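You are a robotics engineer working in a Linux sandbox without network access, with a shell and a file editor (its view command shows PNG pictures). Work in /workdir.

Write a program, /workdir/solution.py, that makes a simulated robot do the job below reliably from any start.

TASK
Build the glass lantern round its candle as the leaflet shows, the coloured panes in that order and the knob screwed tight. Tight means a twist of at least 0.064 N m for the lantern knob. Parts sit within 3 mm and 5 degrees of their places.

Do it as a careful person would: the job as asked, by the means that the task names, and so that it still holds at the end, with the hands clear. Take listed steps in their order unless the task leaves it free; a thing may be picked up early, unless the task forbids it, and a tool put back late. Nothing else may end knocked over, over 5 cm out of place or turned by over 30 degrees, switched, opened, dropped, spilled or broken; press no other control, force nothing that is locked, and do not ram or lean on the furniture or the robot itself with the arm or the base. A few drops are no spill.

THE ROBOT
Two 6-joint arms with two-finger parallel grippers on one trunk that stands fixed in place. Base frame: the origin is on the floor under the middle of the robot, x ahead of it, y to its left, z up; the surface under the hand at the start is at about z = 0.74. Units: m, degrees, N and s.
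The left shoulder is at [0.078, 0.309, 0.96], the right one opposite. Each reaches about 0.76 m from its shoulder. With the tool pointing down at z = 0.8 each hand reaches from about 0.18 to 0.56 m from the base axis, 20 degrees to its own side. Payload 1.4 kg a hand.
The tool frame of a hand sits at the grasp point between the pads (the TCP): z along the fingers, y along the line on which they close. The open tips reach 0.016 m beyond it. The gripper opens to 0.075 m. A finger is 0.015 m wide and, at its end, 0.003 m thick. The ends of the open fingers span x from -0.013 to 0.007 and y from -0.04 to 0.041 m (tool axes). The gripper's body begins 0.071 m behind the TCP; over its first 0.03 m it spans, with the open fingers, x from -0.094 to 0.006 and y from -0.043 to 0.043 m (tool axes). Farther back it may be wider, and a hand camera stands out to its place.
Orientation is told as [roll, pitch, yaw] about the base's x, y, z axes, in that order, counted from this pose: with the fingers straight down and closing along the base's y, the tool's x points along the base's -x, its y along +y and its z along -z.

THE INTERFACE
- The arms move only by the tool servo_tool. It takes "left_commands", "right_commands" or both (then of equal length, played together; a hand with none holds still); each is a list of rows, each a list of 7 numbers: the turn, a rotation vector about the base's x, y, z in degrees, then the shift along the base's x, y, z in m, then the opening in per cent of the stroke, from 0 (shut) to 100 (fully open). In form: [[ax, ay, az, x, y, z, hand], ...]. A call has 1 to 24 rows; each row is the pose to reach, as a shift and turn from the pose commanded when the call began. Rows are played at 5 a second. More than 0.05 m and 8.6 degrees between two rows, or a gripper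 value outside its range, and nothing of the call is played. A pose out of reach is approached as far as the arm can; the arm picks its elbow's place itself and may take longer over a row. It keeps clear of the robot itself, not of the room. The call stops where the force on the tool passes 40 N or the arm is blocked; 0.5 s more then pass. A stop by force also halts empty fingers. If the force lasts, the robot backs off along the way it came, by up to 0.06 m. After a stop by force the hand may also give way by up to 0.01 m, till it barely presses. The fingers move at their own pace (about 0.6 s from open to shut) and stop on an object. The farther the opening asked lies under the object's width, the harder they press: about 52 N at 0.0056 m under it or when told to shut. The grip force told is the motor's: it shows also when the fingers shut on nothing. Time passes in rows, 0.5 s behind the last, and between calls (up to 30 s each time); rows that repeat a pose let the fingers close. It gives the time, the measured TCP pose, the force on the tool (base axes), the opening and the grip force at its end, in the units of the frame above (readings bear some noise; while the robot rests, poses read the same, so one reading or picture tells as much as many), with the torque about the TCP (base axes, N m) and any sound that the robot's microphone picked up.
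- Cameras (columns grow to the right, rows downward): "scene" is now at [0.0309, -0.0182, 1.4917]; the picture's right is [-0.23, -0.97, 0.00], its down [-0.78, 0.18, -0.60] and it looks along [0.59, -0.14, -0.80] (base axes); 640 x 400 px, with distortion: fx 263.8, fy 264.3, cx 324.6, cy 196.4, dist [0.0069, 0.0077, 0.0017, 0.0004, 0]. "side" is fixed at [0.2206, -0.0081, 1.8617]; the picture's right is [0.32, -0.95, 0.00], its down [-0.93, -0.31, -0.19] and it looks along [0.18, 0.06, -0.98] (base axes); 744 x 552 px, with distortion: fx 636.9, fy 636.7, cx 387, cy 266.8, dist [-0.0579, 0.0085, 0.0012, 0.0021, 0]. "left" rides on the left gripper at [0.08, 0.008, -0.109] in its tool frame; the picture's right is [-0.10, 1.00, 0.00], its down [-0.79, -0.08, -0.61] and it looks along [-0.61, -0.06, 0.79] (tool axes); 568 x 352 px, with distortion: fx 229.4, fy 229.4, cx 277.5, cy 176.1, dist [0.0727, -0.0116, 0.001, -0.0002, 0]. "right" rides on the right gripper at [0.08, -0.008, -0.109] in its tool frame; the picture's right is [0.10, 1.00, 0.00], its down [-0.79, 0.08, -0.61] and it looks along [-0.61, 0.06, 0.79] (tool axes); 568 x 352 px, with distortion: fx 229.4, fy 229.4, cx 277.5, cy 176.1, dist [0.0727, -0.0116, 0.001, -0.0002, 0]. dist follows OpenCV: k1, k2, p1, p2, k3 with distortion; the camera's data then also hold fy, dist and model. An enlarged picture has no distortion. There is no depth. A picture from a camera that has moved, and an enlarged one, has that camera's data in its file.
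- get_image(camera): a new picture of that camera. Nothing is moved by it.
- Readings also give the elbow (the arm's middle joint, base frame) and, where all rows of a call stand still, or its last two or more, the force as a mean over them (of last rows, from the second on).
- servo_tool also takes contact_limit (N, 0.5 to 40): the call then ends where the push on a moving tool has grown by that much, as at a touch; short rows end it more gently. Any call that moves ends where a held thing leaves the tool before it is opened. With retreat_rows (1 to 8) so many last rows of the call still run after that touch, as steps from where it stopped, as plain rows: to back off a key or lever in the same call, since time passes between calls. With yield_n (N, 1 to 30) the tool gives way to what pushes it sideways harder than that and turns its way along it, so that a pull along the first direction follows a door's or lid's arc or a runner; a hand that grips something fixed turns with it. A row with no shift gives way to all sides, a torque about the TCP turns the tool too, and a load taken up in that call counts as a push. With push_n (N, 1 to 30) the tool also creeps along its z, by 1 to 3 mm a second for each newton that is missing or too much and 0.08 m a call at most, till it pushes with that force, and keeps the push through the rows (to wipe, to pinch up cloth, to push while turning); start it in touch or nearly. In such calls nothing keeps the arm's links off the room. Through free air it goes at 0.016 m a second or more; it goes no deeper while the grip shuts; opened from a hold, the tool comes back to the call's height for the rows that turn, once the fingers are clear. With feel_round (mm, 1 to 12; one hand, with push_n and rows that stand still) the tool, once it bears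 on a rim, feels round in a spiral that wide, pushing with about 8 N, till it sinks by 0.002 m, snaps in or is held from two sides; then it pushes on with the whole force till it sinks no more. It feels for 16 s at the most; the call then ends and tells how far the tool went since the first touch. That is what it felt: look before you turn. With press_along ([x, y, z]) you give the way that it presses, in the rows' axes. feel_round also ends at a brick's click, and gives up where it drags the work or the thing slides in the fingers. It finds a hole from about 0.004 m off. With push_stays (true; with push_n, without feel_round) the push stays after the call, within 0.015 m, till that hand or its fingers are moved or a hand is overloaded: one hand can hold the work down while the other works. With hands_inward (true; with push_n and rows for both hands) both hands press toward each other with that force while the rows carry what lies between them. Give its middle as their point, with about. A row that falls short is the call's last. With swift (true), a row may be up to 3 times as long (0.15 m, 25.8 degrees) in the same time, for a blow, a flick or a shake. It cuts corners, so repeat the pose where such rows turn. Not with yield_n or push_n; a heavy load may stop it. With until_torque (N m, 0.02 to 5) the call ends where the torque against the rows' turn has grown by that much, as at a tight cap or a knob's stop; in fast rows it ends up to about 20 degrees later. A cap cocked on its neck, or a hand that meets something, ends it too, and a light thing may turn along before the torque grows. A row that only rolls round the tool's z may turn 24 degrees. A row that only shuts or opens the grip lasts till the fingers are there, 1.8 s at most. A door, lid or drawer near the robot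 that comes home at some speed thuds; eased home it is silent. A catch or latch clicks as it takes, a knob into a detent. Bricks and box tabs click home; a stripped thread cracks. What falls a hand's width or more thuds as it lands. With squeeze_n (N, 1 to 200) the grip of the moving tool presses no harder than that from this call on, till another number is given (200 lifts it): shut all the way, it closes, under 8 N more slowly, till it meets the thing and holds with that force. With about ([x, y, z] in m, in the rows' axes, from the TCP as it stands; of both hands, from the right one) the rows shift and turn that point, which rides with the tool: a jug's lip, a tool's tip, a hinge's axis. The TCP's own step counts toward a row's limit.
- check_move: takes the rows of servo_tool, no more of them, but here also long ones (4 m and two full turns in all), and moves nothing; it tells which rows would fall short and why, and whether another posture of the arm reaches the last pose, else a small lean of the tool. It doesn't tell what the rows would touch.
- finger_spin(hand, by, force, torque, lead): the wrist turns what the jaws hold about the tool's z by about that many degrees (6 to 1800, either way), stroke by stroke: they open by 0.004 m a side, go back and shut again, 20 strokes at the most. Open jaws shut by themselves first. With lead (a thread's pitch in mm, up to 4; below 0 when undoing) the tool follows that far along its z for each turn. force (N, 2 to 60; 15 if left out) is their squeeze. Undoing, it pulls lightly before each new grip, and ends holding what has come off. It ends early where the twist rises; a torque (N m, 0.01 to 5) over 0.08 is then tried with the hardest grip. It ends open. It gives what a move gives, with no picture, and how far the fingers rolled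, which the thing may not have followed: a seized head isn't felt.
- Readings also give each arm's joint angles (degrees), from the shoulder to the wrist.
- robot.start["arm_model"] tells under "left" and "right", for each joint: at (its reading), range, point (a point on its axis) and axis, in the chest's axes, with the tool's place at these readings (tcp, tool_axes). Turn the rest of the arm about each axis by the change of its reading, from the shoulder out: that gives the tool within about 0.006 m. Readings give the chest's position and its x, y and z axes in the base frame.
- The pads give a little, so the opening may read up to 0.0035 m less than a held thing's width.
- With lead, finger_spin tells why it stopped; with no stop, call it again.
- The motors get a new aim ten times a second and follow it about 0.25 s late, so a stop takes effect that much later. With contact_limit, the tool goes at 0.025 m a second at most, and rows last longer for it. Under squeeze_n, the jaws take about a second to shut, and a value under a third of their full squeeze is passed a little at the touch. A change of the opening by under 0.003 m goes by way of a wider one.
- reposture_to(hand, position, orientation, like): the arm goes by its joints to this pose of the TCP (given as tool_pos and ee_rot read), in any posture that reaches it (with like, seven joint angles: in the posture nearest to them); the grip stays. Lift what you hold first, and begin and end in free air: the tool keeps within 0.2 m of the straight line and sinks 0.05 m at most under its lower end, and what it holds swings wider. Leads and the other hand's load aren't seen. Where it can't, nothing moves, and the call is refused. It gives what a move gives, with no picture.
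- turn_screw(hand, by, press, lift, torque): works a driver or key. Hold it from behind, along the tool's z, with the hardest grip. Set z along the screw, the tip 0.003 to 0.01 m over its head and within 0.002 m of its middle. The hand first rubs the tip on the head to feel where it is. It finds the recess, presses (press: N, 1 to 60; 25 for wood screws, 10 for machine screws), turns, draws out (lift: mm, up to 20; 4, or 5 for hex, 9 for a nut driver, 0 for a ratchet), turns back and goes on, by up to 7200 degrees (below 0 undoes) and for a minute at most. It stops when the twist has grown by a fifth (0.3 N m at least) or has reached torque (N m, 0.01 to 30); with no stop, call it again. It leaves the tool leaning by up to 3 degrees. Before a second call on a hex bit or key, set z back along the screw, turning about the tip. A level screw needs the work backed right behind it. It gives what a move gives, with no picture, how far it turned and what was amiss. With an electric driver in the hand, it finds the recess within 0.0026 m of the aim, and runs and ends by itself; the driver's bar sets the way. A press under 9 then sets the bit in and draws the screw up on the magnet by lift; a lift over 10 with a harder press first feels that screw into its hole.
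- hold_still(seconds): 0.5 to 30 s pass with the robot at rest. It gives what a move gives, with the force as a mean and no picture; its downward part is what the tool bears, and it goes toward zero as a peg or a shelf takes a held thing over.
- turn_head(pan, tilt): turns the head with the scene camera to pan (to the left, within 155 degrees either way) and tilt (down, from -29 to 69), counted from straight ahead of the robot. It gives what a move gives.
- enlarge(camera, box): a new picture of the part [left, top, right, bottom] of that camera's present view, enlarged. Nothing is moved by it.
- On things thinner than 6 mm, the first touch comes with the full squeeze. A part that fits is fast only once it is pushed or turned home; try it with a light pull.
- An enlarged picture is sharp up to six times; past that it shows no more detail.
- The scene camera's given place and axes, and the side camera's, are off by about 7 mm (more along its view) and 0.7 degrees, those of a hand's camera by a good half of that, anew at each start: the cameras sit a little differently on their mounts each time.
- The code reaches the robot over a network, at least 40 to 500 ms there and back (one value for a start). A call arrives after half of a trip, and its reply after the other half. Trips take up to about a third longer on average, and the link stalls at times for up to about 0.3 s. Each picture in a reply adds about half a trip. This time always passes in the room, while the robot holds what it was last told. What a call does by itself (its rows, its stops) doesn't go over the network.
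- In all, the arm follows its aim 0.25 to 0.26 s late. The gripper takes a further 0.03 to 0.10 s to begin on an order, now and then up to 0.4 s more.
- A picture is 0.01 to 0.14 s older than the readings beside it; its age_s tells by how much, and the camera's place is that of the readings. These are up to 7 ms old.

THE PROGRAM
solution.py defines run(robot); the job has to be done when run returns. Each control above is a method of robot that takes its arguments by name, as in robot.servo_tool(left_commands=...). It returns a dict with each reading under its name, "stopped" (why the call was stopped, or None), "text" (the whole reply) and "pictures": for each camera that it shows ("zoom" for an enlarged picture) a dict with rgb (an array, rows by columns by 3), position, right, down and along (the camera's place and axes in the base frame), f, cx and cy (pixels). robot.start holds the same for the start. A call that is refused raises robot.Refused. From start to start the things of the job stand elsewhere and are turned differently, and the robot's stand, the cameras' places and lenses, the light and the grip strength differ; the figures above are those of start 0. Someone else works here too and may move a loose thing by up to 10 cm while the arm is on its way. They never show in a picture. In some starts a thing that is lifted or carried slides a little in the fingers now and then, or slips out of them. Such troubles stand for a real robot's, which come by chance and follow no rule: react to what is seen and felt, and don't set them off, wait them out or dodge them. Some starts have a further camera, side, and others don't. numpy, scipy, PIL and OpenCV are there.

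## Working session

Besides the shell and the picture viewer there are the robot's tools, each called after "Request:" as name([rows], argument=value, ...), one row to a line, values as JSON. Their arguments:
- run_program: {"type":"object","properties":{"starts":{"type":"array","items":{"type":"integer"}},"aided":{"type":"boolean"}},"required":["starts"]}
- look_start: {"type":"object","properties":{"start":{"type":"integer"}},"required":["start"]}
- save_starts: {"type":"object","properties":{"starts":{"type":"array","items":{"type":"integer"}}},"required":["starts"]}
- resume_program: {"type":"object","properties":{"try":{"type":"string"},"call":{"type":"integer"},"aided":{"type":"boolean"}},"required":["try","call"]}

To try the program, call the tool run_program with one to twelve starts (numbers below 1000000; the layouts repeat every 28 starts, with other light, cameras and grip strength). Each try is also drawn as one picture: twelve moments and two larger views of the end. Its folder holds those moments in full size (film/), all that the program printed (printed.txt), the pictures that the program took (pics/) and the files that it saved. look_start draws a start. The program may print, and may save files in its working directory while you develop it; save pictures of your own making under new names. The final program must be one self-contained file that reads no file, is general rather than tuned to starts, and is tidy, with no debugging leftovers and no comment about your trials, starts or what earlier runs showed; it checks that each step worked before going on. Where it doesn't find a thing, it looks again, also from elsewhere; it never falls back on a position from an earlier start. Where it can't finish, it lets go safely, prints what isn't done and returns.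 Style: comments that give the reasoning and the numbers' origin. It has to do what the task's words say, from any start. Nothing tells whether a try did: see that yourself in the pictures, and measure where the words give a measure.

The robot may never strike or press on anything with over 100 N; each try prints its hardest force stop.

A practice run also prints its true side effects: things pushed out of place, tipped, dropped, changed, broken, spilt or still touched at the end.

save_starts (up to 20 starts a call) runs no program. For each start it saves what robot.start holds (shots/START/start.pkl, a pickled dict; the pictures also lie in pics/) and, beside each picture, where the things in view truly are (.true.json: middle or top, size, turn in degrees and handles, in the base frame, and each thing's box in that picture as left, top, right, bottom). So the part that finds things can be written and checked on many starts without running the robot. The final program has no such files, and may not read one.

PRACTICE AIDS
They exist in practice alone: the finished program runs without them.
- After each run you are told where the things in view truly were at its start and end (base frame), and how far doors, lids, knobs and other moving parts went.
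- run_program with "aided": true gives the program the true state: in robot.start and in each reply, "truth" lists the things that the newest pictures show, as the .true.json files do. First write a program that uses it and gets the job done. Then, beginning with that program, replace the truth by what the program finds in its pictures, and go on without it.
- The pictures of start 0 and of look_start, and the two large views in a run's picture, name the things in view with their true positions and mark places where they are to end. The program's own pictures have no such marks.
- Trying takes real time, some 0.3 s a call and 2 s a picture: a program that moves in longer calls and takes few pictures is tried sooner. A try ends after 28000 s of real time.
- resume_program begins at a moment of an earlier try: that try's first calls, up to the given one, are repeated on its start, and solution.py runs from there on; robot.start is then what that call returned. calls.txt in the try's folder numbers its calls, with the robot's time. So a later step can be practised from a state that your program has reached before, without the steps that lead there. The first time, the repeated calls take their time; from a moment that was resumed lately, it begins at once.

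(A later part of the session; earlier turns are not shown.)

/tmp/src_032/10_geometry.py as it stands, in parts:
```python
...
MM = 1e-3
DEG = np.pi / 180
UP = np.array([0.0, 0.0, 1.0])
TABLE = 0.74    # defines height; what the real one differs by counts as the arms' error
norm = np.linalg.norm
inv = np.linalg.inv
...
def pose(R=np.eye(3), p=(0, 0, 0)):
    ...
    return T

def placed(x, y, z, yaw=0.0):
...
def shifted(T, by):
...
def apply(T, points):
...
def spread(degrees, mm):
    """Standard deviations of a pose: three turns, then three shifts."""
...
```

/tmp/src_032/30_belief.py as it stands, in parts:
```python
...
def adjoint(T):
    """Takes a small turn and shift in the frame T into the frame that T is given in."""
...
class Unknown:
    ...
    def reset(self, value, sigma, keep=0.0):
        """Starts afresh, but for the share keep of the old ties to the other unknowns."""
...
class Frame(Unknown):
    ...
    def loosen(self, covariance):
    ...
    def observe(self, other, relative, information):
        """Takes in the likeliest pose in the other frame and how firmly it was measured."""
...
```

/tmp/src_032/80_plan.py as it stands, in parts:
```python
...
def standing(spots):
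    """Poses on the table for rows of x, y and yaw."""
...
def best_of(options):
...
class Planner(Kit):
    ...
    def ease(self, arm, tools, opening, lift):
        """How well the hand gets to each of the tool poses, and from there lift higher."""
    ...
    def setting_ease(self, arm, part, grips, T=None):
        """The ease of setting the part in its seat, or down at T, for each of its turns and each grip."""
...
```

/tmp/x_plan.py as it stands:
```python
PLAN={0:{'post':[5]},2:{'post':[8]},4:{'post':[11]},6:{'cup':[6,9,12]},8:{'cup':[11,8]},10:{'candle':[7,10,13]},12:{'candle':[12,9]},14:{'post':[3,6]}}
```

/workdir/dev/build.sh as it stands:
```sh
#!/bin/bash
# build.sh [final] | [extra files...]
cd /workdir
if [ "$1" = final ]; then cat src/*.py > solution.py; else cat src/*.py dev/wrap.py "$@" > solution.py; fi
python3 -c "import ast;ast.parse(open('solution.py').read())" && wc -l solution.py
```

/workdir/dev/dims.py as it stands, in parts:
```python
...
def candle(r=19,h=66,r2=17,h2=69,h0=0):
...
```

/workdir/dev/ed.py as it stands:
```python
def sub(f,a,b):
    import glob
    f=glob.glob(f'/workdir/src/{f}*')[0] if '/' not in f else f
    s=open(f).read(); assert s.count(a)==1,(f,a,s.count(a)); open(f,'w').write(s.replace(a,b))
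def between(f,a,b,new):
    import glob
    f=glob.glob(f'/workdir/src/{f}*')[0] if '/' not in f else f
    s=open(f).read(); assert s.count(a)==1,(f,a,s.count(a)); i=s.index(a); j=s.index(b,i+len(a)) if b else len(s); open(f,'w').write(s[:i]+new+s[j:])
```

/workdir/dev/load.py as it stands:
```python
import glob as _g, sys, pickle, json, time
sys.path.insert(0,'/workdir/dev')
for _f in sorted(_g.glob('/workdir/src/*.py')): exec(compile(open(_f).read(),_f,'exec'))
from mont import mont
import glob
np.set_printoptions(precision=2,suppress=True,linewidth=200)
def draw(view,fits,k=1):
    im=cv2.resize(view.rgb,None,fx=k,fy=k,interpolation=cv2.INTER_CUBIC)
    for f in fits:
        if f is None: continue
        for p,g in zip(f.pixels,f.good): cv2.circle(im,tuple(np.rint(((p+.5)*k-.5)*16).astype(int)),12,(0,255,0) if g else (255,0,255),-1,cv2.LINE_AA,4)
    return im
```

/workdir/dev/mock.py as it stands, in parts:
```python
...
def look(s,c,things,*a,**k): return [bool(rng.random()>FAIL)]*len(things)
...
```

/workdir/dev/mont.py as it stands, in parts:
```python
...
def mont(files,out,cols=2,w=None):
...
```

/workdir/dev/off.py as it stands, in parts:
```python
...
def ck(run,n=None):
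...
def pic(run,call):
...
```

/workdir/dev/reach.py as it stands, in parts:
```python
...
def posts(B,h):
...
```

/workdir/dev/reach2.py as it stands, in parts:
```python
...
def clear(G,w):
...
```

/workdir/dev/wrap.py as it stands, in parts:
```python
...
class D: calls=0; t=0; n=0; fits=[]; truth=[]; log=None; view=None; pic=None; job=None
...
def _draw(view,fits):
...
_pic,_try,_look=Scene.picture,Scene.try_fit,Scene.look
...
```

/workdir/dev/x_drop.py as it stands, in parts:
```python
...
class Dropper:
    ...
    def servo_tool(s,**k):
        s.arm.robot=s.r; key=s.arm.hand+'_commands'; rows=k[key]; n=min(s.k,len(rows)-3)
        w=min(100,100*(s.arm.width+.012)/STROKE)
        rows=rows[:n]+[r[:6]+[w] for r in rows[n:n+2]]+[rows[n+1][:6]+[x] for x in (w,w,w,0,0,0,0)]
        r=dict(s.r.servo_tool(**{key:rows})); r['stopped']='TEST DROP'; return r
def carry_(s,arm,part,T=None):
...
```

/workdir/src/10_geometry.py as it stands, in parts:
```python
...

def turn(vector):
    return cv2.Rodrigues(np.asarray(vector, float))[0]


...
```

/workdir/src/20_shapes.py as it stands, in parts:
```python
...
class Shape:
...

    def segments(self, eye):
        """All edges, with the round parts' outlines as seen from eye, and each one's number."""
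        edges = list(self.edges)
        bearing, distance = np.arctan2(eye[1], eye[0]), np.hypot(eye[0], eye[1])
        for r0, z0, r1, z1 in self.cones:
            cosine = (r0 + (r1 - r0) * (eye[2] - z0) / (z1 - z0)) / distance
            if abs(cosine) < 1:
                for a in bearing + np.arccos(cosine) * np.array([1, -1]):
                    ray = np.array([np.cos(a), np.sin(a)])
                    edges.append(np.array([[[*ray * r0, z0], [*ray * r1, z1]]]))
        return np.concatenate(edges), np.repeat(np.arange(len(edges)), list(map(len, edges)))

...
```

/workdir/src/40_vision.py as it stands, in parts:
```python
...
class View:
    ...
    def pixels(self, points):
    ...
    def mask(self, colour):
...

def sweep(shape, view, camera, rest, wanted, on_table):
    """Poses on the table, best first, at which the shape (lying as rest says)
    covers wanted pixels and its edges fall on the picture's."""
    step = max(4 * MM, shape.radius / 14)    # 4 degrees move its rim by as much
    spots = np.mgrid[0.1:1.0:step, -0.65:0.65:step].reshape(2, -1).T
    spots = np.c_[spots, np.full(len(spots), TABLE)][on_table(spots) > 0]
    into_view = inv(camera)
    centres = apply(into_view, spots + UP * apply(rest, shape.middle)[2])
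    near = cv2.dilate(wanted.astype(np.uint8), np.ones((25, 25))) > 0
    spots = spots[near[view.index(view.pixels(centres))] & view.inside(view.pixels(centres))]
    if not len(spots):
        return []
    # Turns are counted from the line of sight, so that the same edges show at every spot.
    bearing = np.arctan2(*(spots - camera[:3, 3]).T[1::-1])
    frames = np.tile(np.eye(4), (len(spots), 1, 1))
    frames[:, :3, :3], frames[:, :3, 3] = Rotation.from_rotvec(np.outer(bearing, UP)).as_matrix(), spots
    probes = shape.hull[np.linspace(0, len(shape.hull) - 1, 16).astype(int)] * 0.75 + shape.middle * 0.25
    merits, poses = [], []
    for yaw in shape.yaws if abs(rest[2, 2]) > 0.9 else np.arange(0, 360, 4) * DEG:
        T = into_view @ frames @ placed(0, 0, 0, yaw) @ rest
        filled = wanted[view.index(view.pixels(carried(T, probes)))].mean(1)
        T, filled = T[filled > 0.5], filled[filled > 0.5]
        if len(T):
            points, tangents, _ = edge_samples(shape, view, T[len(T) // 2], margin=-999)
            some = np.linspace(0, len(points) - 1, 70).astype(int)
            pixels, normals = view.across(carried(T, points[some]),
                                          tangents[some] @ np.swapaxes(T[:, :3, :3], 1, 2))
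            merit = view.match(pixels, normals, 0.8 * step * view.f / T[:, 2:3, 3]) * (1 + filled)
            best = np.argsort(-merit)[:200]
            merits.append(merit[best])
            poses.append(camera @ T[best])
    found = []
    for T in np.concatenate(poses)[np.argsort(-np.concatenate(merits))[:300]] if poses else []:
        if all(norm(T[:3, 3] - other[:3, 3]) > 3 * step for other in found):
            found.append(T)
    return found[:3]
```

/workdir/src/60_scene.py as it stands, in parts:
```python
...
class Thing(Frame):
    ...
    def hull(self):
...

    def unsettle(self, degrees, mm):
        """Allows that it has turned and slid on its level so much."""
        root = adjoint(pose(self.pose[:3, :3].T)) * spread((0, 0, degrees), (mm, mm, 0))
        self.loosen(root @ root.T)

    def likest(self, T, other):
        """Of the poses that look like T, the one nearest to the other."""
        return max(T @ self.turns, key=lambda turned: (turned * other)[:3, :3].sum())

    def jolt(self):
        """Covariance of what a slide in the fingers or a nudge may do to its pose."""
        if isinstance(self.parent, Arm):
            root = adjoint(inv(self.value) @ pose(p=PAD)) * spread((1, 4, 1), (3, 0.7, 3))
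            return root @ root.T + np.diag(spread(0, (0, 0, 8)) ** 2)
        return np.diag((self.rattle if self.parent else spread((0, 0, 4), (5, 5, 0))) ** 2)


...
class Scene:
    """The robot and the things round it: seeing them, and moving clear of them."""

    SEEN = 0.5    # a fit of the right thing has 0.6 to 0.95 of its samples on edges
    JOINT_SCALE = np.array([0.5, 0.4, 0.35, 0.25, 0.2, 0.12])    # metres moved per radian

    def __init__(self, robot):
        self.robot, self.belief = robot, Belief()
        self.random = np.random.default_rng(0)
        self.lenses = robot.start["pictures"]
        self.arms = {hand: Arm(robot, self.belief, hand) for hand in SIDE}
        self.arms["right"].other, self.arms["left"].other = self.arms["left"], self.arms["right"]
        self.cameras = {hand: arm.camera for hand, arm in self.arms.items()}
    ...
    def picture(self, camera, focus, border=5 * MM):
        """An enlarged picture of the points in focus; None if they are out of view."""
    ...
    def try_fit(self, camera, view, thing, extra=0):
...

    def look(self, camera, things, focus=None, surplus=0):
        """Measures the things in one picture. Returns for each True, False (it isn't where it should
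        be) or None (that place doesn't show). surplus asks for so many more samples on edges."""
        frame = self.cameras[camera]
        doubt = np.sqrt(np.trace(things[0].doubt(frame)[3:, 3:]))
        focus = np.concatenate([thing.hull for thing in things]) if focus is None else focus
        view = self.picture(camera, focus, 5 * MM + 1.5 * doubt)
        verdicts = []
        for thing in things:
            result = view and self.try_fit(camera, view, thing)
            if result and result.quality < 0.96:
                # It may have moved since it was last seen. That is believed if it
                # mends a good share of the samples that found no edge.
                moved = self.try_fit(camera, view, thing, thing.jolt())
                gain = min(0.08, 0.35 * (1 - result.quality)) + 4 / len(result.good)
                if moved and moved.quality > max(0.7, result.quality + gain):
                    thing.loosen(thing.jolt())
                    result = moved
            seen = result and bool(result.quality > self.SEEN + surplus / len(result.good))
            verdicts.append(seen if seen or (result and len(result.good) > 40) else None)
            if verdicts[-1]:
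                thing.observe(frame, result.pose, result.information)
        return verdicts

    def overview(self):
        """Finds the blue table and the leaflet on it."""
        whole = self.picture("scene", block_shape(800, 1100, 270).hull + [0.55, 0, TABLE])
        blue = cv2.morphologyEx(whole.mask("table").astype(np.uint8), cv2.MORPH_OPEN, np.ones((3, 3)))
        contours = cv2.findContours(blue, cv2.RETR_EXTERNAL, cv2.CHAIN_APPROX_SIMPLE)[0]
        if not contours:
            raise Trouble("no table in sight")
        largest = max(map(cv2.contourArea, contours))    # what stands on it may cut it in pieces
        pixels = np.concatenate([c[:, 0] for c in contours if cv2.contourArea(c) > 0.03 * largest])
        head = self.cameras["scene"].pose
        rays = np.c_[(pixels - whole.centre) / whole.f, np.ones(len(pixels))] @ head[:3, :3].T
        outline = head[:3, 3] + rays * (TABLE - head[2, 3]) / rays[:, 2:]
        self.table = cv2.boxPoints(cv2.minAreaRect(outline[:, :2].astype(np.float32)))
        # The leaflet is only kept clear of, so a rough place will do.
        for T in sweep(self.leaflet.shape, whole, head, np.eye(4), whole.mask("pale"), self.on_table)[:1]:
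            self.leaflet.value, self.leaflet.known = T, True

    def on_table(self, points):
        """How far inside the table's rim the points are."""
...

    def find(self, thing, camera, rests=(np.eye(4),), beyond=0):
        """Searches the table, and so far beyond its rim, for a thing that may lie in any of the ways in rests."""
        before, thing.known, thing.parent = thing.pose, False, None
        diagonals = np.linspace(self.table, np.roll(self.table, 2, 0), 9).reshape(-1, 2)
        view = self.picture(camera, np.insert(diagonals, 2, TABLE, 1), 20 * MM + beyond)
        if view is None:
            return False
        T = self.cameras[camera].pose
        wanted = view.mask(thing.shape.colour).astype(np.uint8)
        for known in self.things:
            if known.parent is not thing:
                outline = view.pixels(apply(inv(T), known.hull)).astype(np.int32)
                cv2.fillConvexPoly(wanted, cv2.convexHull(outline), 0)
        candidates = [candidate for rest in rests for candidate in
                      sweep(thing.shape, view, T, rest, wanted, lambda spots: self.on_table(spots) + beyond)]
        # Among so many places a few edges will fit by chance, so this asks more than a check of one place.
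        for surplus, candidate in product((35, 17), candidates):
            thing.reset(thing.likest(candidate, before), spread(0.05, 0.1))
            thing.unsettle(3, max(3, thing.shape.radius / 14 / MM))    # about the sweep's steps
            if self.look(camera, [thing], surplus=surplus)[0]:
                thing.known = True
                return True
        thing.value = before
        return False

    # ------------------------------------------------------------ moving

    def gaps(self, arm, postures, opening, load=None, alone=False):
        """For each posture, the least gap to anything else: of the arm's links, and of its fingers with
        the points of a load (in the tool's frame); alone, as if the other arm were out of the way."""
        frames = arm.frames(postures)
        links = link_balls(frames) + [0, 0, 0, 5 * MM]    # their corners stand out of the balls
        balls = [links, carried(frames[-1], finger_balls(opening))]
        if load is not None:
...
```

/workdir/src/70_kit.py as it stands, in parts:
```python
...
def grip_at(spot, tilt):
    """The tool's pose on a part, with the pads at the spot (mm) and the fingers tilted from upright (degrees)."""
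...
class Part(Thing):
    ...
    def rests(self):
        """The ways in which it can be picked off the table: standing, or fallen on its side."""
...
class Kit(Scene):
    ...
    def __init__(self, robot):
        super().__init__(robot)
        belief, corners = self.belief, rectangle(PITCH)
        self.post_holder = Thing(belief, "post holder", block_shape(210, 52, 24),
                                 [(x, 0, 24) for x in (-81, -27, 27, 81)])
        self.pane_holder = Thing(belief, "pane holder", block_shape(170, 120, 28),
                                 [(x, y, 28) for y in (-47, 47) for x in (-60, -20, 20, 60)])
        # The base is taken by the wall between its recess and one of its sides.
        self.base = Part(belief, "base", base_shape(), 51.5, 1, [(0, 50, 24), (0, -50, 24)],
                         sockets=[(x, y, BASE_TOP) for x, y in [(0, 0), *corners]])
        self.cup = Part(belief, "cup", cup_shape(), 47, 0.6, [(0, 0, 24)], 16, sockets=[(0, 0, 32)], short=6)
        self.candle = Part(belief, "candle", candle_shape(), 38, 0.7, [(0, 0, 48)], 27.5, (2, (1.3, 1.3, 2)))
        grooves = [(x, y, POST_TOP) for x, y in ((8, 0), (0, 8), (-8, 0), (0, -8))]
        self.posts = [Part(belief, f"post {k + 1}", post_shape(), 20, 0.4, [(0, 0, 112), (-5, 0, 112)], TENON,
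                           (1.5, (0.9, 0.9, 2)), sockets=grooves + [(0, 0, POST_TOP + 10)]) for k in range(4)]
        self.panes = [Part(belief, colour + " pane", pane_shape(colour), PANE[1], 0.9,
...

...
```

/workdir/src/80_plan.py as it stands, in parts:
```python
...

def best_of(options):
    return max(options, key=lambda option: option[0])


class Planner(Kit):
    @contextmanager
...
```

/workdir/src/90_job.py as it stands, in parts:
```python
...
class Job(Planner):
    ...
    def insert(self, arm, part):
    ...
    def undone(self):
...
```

```bash
cd /workdir; cat dev/mont.py; ls runs/033_start0/film; python3 - <<'E'
import cv2,glob,numpy as np
ims=[]
for s in (0,2,4,14,6,8,10,12):
    f=sorted(glob.glob(f'runs/033_start{s}/film/*'))
    f=[x for x in f if 'scene' in x or True]
    im=cv2.imread(f[11]); h,w=im.shape[:2]
    ims.append(cv2.resize(im[int(h*.2):int(h*.75),int(w*.27):int(w*.7)],(420,336),interpolation=cv2.INTER_CUBIC))
cv2.imwrite('view/m.jpg',np.vstack([np.hstack(ims[:4]),np.hstack(ims[4:])]))
E
```

```text
import sys
from PIL import Image, ImageDraw
def mont(files,out,cols=2,w=None):
    ims=[Image.open(f).convert('RGB') if isinstance(f,str) else Image.fromarray(f) for f in files]
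    if w: ims=[i.resize((w,int(i.height*w/i.width)),Image.LANCZOS) for i in ims]
    W=max(i.width for i in ims);H=max(i.height for i in ims)
    rows=(len(ims)+cols-1)//cols
    M=Image.new('RGB',(W*cols,H*rows))
    for k,i in enumerate(ims):
        M.paste(i,(W*(k%cols),H*(k//cols)))
        if isinstance(files[k],str): ImageDraw.Draw(M).text((W*(k%cols)+2,H*(k//cols)+2),files[k].split('/')[-1],fill=(0,255,0))
    M.save(out)
if __name__=='__main__':
    mont(sys.argv[4:],sys.argv[1],int(sys.argv[2]),int(sys.argv[3]))
00_0s.png
01_41s.png
02_67s.png
03_113s.png
04_162s.png
05_229s.png
06_290s.png
07_408s.png
08_561s.png
09_729s.png
10_813s.png
11_906s.png
```

View /workdir/view/m.jpg

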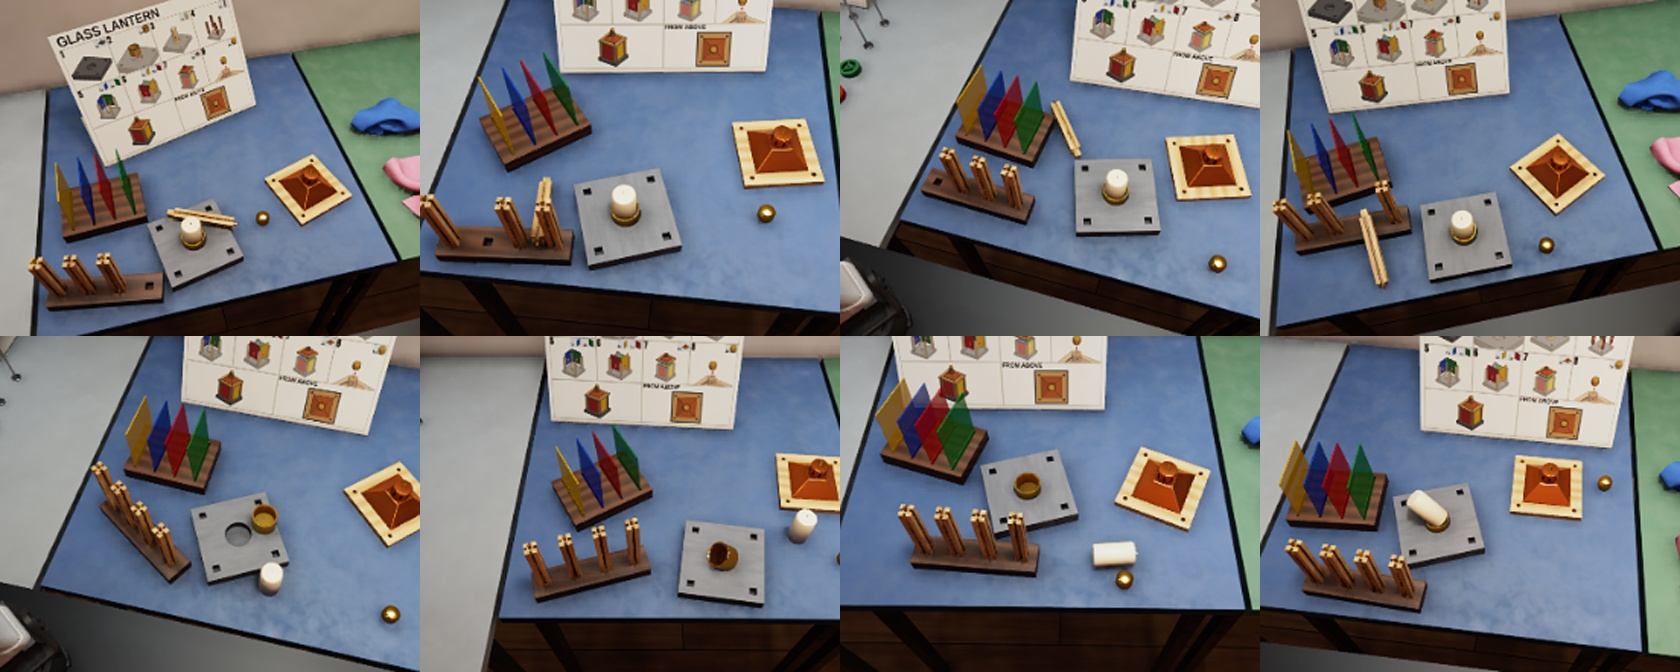

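```bash
cd /workdir; bash dev/build.sh; cat > /tmp/r1.py <<'E'
exec(open('/workdir/dev/off.py').read())
tilts=np.arange(-110,111,10)
print('     ',' '.join('%4d'%t for t in tilts))
f=lambda n,e: print('%-5s'%n,' '.join('%4.1f'%x if x>0 else '   .' for x in e))
for run,which in (('033_start10','candle'),('033_start10','cup'),('033_start4','post'),('032_start130','knob'),('032_start136','knob')):
    J=ck(run); part=J.posts[0] if which=='post' else getattr(J,which)
    if which=='cup': J.candle.known=False
    part.known=False
    z={'candle':48,'cup':24,'post':112,'knob':16}[which]
    G=np.array([grip_at((0,0,z),t) for t in tilts]); print(run,which)
    for arm in J.arms.values():
        f(arm.hand[0]+' set',J.setting_ease(arm,part,G).max(0))
    arm=J.arms['right']
    for t in J.things: t.known=False
    spots=[(x,y,0) for x in (.3,.4,.5) for y in (-.3,-.1)]
    f('stand',np.max([J.setting_ease(arm,part,G,T).max(0) for T in standing(spots)],0))
    if which=='post': G=np.array([grip_at((-4*np.sign(t),0,z),t) for t in tilts])
    for yaw in range(0,181,45) if run!='032_start136' else ():
        T=standing([(.4,-.3,yaw*DEG)])[0]@part.rests()[-1]
        f('l%d'%yaw,J.ease(arm,(T@part.turns)[:,None]@G,part.opening,.05).max(0))
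E
python3 /tmp/r1.py
```

```text
2273 solution.py
      -110 -100  -90  -80  -70  -60  -50  -40  -30  -20  -10    0   10   20   30   40   50   60   70   80   90  100  110
033_start10 candle
l set    .    .    .    .    .    .  1.0  1.0  1.0  1.0  0.9  0.5  0.0  1.0  1.0  1.0  1.0  1.0    .    .    .    .    .
r set    .    .    .    .    .  0.4  0.3    .    .    .    .    .    .    .  0.5  1.0  1.0  1.0    .    .    .    .    .
stand    .    .    .    .    .  0.6  1.0  1.0  1.0  1.0  1.0  1.0  1.0  1.0  1.0  1.0  1.0  0.6    .    .    .    .    .
l0       .    .    .    .    .    .    .    .    .    .    .    .    .    .    .    .    .  0.3  1.0  1.0  1.0  1.0  1.0
l45      .    .    .    .    .    .    .    .    .    .    .    .    .    .    .    .  0.2  1.0  1.0  1.0  1.0  1.0  1.0
l90    1.0  1.0  1.0  1.0  1.0  0.7  0.2    .    .    .    .    .    .    .    .    .  1.0  1.0  1.0  1.0  1.0  1.0  1.0
l135   1.0  1.0  1.0  1.0  1.0  1.0  1.0  0.5    .    .    .    .    .    .    .    .  0.6  0.4  0.1  0.0    .    .    .
l180   1.0  1.0  1.0  1.0  1.0  1.0  1.0  0.2    .    .    .    .    .    .    .    .    .    .    .    .    .    .    .
033_start10 cup
l set    .    .    .    .    .    .    .  0.8  0.8  0.8  0.8  0.6  0.3  0.6  0.5  0.5  0.5    .    .    .    .    .    .
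r set    .    .    .    .    .    .  0.2  0.1    .    .    .    .    .    .  0.4  0.5  0.5    .    .    .    .    .    .
stand    .    .    .    .    .    .  0.1  1.0  1.0  1.0  1.0  1.0  1.0  1.0  1.0  1.0  0.8    .    .    .    .    .    .
l0       .    .    .    .    .    .    .    .    .    .    .    .    .    .    .    .    .  0.3  1.0  1.0  1.0  1.0  1.0
l45      .    .    .    .    .    .    .    .    .    .    .    .    .    .    .    .  0.6  1.0  1.0  1.0  1.0  1.0  1.0
l90    1.0  1.0  1.0  1.0  1.0  0.7  0.3    .    .    .    .    .    .    .    .    .  1.0  1.0  1.0  1.0  1.0  1.0  1.0
l135   1.0  1.0  1.0  1.0  1.0  1.0  1.0  0.8    .    .    .    .    .    .    .    .  0.6  0.5  0.3  0.1    .    .    .
l180   1.0  1.0  1.0  1.0  1.0  1.0  1.0  0.4    .    .    .    .    .    .    .    .    .    .    .    .    .    .    .
033_start4 post
l set    .    .    .    .    .  0.1  0.3  0.4  0.3  0.3  0.1    .  0.3  1.0  1.0  1.0  1.0  1.0  1.0  0.5    .    .    .
r set    .    .    .    .    .  0.6  1.0  1.0  0.9  0.5    .    .    .  0.8  1.0  1.0  1.0  1.0  1.0  0.5    .    .    .
stand    .    .    .  0.4  1.0  1.0  1.0  1.0  1.0  1.0  1.0  1.0  1.0  1.0  1.0  1.0  1.0  1.0  1.0  1.0    .    .    .
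l0       .    .    .    .    .    .    .    .    .    .    .    .    .    .    .    .    .    .  0.2  0.8  0.9  0.7  0.6
l45      .    .    .    .    .    .    .    .    .    .    .    .    .    .    .    .    .    .  0.7  0.8  0.9  0.7  0.6
l90    0.8  0.8  0.9  0.7  0.6  0.3  0.0    .    .    .    .    .    .    .    .    .  0.8  0.8  0.8  0.8  0.9  0.7  0.6
l135   0.8  0.8  0.9  0.7  0.6  0.5  0.5    .    .    .    .    .    .    .    .    .  0.6  0.4  0.2    .    .    .    .
l180   0.8  0.8  0.9  0.7  0.6  0.5    .    .    .    .    .    .    .    .    .    .    .    .    .    .    .    .    .
032_start130 knob
l set    .    .    .    .    .    .    .    .    .    .    .    .    .  0.3  0.8  0.9  1.0  1.0  0.7    .    .    .    .
r set    .    .    .    .    .    .    .    .    .    .    .    .    .    .    .    .    .  0.1  0.2  0.2  0.2    .    .
stand    .    .    .    .    .    .    .  0.9  1.0  1.0  1.0  1.0  1.0  1.0  0.9  0.9  0.2    .    .    .    .    .    .
l0       .    .    .    .    .    .    .    .    .    .    .    .    .    .    .    .    .    .  0.8  0.8  0.9  0.7  0.6
l45      .    .    .    .    .    .    .    .    .    .    .    .    .    .    .    .    .  0.7  0.8  0.8  0.9  0.7  0.6
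l90    0.8  0.8  0.9  0.7  0.6  0.5  0.3    .    .    .    .    .    .    .    .    .  0.8  0.8  0.8  0.8  0.9  0.7  0.6
l135   0.8  0.8  0.9  0.7  0.6  0.5  0.5    .    .    .    .    .    .    .    .    .    .    .    .    .    .    .    .
l180   0.8  0.8  0.9  0.7  0.6  0.5  0.5    .    .    .    .    .    .    .    .    .    .    .    .    .    .    .    .
032_start136 knob
l set    .    .    .    .    .    .    .    .    .    .    .    .  0.0  0.5  0.9  1.0  1.0  1.0  0.6    .    .    .    .
r set    .    .    .    .    .    .    .    .    .    .    .    .    .    .  0.5  0.9  1.0  1.0  0.7    .    .    .    .
stand    .    .    .    .    .    .    .  0.9  1.0  1.0  1.0  1.0  1.0  1.0  0.9  0.9  0.2    .    .    .    .    .    .
```

```bash
cd /workdir; cp -r src /tmp/src_033
python3 - <<'E'
exec(open('/workdir/dev/ed.py').read())
# ---- shapes
sub('20','''    def segments(self, eye):''','''    def slanted(self, degrees):
        """Its pose when tipped so far, with its middle over the origin and its lowest point at z = 0."""
        T = pose(turn([0, degrees * DEG, 0])) @ pose(p=-self.middle * UP)
        return shifted(T, -apply(T, self.hull)[:, 2].min() * UP)

    def segments(self, eye):''')
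# ---- sweep
sub('40','''def sweep(shape, view, camera, rest, wanted, on_table):
    """Poses on the table, best first, at which the shape (lying as rest says)
''','''def sweep(shape, view, camera, rests, wanted, on_table):
    """Poses on the table, best first, at which the shape (lying as one of rests says)
''')
sub('40','apply(rest, shape.middle)[2])','apply(rests[0], shape.middle)[2])')
sub('40','''    for yaw in shape.yaws if abs(rest[2, 2]) > 0.9 else np.arange(0, 360, 4) * DEG:
        T = into_view @ frames @ placed(0, 0, 0, yaw) @ rest
''','''    all_round = np.arange(0, 2 * np.pi, step / shape.radius)
    for rest in [placed(0, 0, 0, yaw) @ rest for rest in rests
                 for yaw in (shape.yaws if abs(rest[2, 2]) > 0.99 else all_round)]:
        T = into_view @ frames @ rest
''')
between('40','''    found = []
    for T in np.concatenate(poses)''',None,'''    found, ends = [], [(0, 0, 0), 2 * shape.middle * UP]
    for T in np.concatenate(poses)[np.argsort(-np.concatenate(merits))[:300 * len(rests)]] if poses else []:
        if len(found) < 2 + len(rests) and all(norm(apply(T - other, ends), axis=1).max() > 3 * step for other in found):
            found.append(T)
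    return found
''')
# ---- things
between('60','''    def unsettle(self''','''    def likest''','''    def slide(self, degrees, mm):
        """Covariance of turning about the upright, and of shifting along the room's axes, so much."""
        root = adjoint(pose(self.pose[:3, :3].T)) * spread((0, 0, degrees), mm)
        return root @ root.T

    def unsettle(self, degrees, mm):
        """Allows that it has turned and slid on its level so much."""
        self.loosen(self.slide(degrees, (mm, mm, 0)))

    def suppose_at(self, T, eye):
        """Starts from a rough pose on the table. What has fallen may be tipped
        otherwise, and lie higher or lower along the line of sight from eye."""
        self.reset(T, spread(0.05, 0.1))
        self.unsettle(3, max(3, self.shape.radius / 14 / MM))    # about the steps of sweep()
        if eye is not None:
            ray = apply(inv(T), eye) - self.shape.middle
            root = np.c_[adjoint(pose(p=self.shape.middle)) * spread(8, 1), np.r_[0, 0, 0, 15 * MM * ray / norm(ray)]]
            self.loosen(root @ root.T)

''')
sub('60','''            return root @ root.T + np.diag(spread(0, (0, 0, 8)) ** 2)
        return np.diag((self.rattle if self.parent else spread((0, 0, 4), (5, 5, 0))) ** 2)''','''            return root @ root.T + self.slide(0, (0, 0, 8))
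        return np.diag(self.rattle ** 2) if self.parent else self.slide(4, (5, 5, 0))''')
sub('60','sweep(self.leaflet.shape, whole, head, np.eye(4),','sweep(self.leaflet.shape, whole, head, [np.eye(4)],')
sub('60','''    def look(self, camera, things, focus=None, surplus=0):
        """Measures the things in one picture. Returns for each True, False (it isn't where it should
        be) or None (that place doesn't show). surplus asks for so many more samples on edges."""''','''    def look(self, camera, things, focus=None):
        """Measures the things in one picture. Returns for each True, False
        (it isn't where it should be) or None (that place doesn't show)."""''')
sub('60','bool(result.quality > self.SEEN + surplus / len(result.good))','bool(result.quality > self.SEEN)')
between('60','    def find(self','''    # ------------------------------------------------------------ moving''','''    def identify(self, thing, camera, candidates, least, eye=None):
        """Gives the thing that one of the rough poses at which it fits best, if that is over least."""
        options = [(0, None, None)]
        for T in candidates:
            thing.suppose_at(T, eye)
            view = self.picture(camera, thing.hull, 25 * MM)
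            result = view and self.try_fit(camera, view, thing)
            if result:    # among so many places, some 17 samples will fit by chance
                options.append((result.quality - 17 / len(result.good), T, result))
            if eye is None and options[-1][0] > self.SURE:
                break
        merit, T, result = best_of(options)
        thing.known = merit > least
        if thing.known:
            thing.suppose_at(T, eye)
            thing.observe(self.cameras[camera], result.pose, result.information)
        return thing.known

    def find(self, thing, camera, least=SEEN, fallen=False, beyond=0):
        """Searches the table for a thing, and so far beyond its rim."""
        thing.value, thing.known, thing.parent = thing.pose, False, None
        diagonals = np.linspace(self.table, np.roll(self.table, 2, 0), 9).reshape(-1, 2)
        view = self.picture(camera, np.insert(diagonals, 2, TABLE, 1), 20 * MM + beyond)
        if view is None:
            return False
        T = self.cameras[camera].pose
        wanted = view.mask(thing.shape.colour).astype(np.uint8)
        # What has fallen lies at any slant, and maybe on the base or a holder, which are under 30 mm high.
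        rests = [shifted(thing.shape.slanted(degrees), 20 * MM * UP) for degrees in np.linspace(0, 180, 9)]
        for known in self.things:
            if known.parent is not thing and known.hull[:, 2].max() > TABLE + 30 * MM * fallen:
                outline = view.pixels(apply(inv(T), known.hull)).astype(np.int32)
                cv2.fillConvexPoly(wanted, cv2.convexHull(outline), 0)
        candidates = sweep(thing.shape, view, T, rests if fallen else [np.eye(4)], wanted,
                           lambda spots: self.on_table(spots) + beyond)
        return self.identify(thing, camera, [thing.likest(candidate, thing.pose) for candidate in candidates],
                             least, T[:3, 3] if fallen else None)

''')
sub('60','''    JOINT_SCALE =''','''    SURE = 0.63   # which it doesn't reach when it is taken to lie otherwise than it does
    JOINT_SCALE =''')
sub('80','''def best_of(options):
    return max(options, key=lambda option: option[0])


''','')
sub('10','''def turn(vector):''','''def best_of(options):
    return max(options, key=lambda option: option[0])


def turn(vector):''')
sub('70','[(0, 0, 112), (-5, 0, 112)]','[(0, 0, 112)]')
E
cat > dev/fake.py <<'E'
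# offline head camera: warps the stored zooms taken between two calls
class Fake:
    Refused=Refused
    def __init__(s,J,run,a,b):
        s.p=J.lenses['scene']; ns=[int(l.split()[0]) for l in open(f'/workdir/runs/{run}/calls.txt') if 'enlarge' in l]
        s.Z=[z for z in (pic(run,n) for n in ns if a<=n<=b) if z['position'][2]>1.4]
    def enlarge(s,camera,box):
        p=s.p;k=640/(box[2]-box[0]); D.calls+=1
        f=p['f']*k;cx,cy=(p['cx']-box[0])*k,(p['cy']-box[1])*k; out=np.zeros((400,640,3),np.uint8)
        for z in sorted(s.Z,key=lambda z:z['f']):
            a=f/z['f']; cv2.warpAffine(np.ascontiguousarray(z['rgb']),np.array([[a,0,cx-a*z['cx']],[0,a,cy-a*z['cy']]]),(640,400),out,flags=cv2.INTER_CUBIC,borderMode=cv2.BORDER_TRANSPARENT)
        return {'pictures':{'zoom':{**p,'f':f,'cx':cx,'cy':cy,'rgb':out}}}
E
cat > /tmp/r2.py <<'E'
exec(open('/workdir/dev/off.py').read()); exec(open('/workdir/dev/fake.py').read())
TR={0:(463,-60,776),2:(412,224,766),4:(525,181,750),14:(346,147,767),6:(395,52,782),8:(400,-123,777),10:(387,-66,759),12:(443,174,807)}
ims=[]
for s in TR:
    run=f'033_start{s}'; L=open(f'/workdir/runs/{run}/log.txt').read().split('\n')
    i=max(k for k,l in enumerate(L) if 'TEST DROP' in l and 'TROUBLE' in l)
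    j=next(k for k in range(i,len(L)) if '> locate' in L[k]); e=next((k for k in range(j,len(L)) if ' move ' in L[k]),len(L)-2)
    a,b=int(L[j].split()[0]),min(int(L[e].split()[0]),int(L[j].split()[0])+30)
    J=ck(run); J.robot=Fake(J,run,a,b); part=J.undone[0]; t=time.time(); Q=[]
    def tf(c,v,th,*a):
        r=_try(J,c,v,th,*a); Q.append((r,v)); return r
    J.try_fit=tf
    up=J.find(part,'scene',J.SURE); q0=[r and round(float(r.quality),2) for r,v in Q]; Q.clear()
    ok=J.find(part,'scene',fallen=True)
    print(s,part.name,up,q0,ok,'%.0fs'%(time.time()-t),[r and (round(float(r.quality),2),len(r.good)) for r,v in Q],apply(part.pose,part.shape.middle)/MM-TR[s],part.pose[:3,2])
    r,v=max([q for q in Q if q[0]],key=lambda q:q[0].quality-17/len(q[0].good)); ims.append(_draw(v,[r]))
mont(ims,'/workdir/view/m.jpg',4,420)
E
OMP_NUM_THREADS=1 python3 /tmp/r2.py
```

```text
0 post 1 False [0.56, None, None] True 6s [(0.95, 224), (0.94, 236), (0.67, 180), (0.49, 263), (0.86, 249), (0.89, 254), (0.39, 182), (0.58, 197), (0.54, 114), (0.44, 122), (0.54, 162)] [ 4.17  1.85 -6.49] [-0.38 -0.92 -0.05]
2 post 2 False [0.25, 0.12, 0.14] False 8s [(0.21, 99), (0.23, 345), (0.36, 151), (0.22, 221), (0.22, 312), (0.45, 266), (0.39, 141), (0.22, 377), (0.18, 315), (0.26, 381), (0.41, 176)] [-99.19  19.82  63.46] [ 0.37  0.08 -0.92]
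4 post 1 False [None, None, None] True 7s [(0.9, 264), (0.84, 231), (0.83, 266), (0.89, 237), (0.85, 245), (0.82, 295), (0.79, 253), (0.77, 193), (0.66, 286), (0.6, 332), (0.7, 199)] [0.76 1.07 0.21] [0.79 0.61 0.  ]
14 post 3 False [0.34, 0.34, 0.46] True 8s [(0.8, 322), (0.82, 311), (0.93, 336), (0.81, 349), (0.9, 320), (0.76, 322), (0.93, 238), (0.76, 314), (0.35, 358), (0.77, 313), (0.61, 108)] [-3.32 -2.6  -2.9 ] [-0.93 -0.13 -0.35]
6 cup False [0.22, 0.3, 0.27] True 5s [(1.0, 56), (1.0, 105), (0.74, 50), (0.86, 99), (0.95, 73), (0.73, 131), (0.8, 102), (0.91, 121), (0.75, 51), (0.93, 55), (0.86, 101)] [  9.61 -13.    -7.56] [-0.01  0.02  1.  ]
8 cup False [] True 4s [(0.99, 74), (0.97, 116), (0.82, 76), (0.77, 111), (0.72, 116), (0.74, 146), (0.6, 84), (0.82, 110), (0.71, 125), (0.59, 82), (0.4, 81)] [-8.06 -4.08 -6.57] [-0.07  0.7   0.71]
10 candle False [0.39, 0.27, 0.34] True 8s [(0.98, 125), (0.93, 126), (0.84, 123), (0.61, 107), (0.87, 126), (0.56, 114), (0.45, 126), (0.49, 116), (0.93, 126), (0.75, 126), (0.56, 128)] [ 7.13 -2.74 -1.41] [ 0.08 -1.    0.01]
12 candle False [0.02, 0.41, 0.54] True 5s [(0.97, 93), (0.83, 98), (0.61, 96), (0.88, 103), (0.8, 107), (0.96, 92), (0.46, 56), (0.72, 102), (0.5, 58), (0.59, 56), (0.52, 58)] [10.73  3.26 -7.85] [0.15 0.67 0.73]
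```

View /workdir/view/m.jpg

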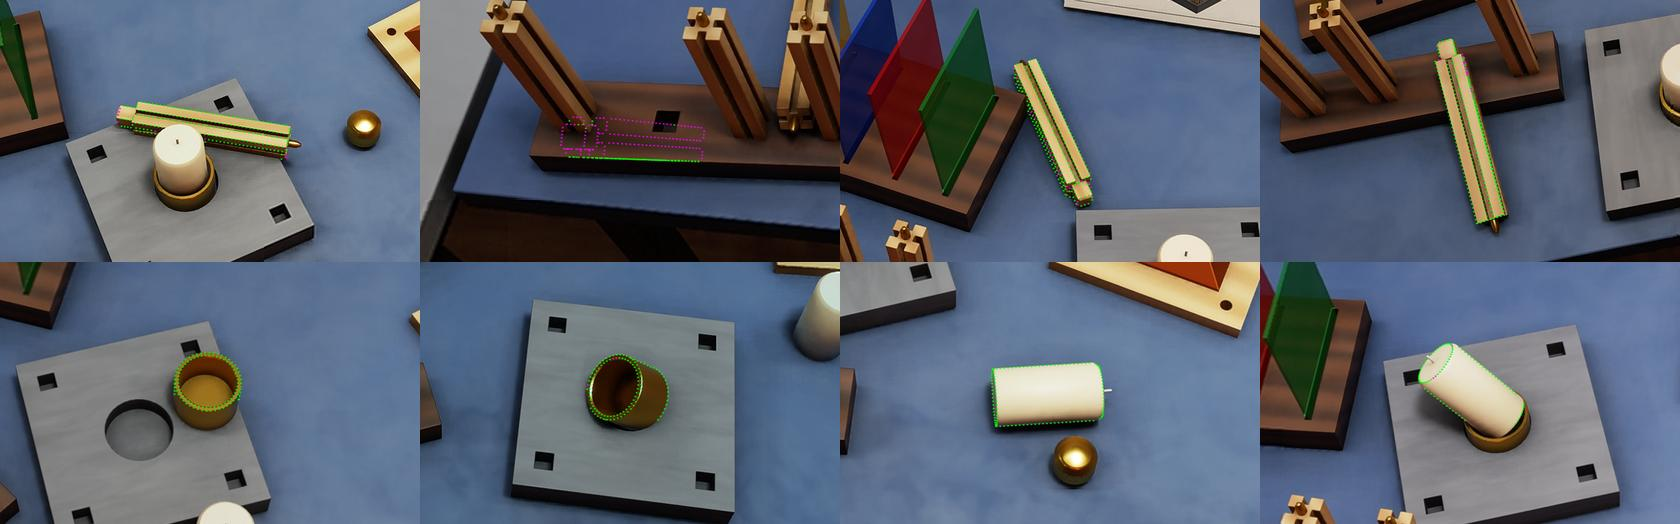

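```bash
cd /workdir; wc -l src/*; cat dev/build.sh
```

```text
    29 src/00_head.py
   171 src/10_geometry.py
   246 src/20_shapes.py
    96 src/30_belief.py
   208 src/40_vision.py
   230 src/50_arm.py
   362 src/60_scene.py
   147 src/70_kit.py
   225 src/80_plan.py
   464 src/90_job.py
  2178 total
#!/bin/bash
# build.sh [final] | [extra files...]
cd /workdir
if [ "$1" = final ]; then cat src/*.py > solution.py; else cat src/*.py dev/wrap.py "$@" > solution.py; fi
python3 -c "import ast;ast.parse(open('solution.py').read())" && wc -l solution.py
```

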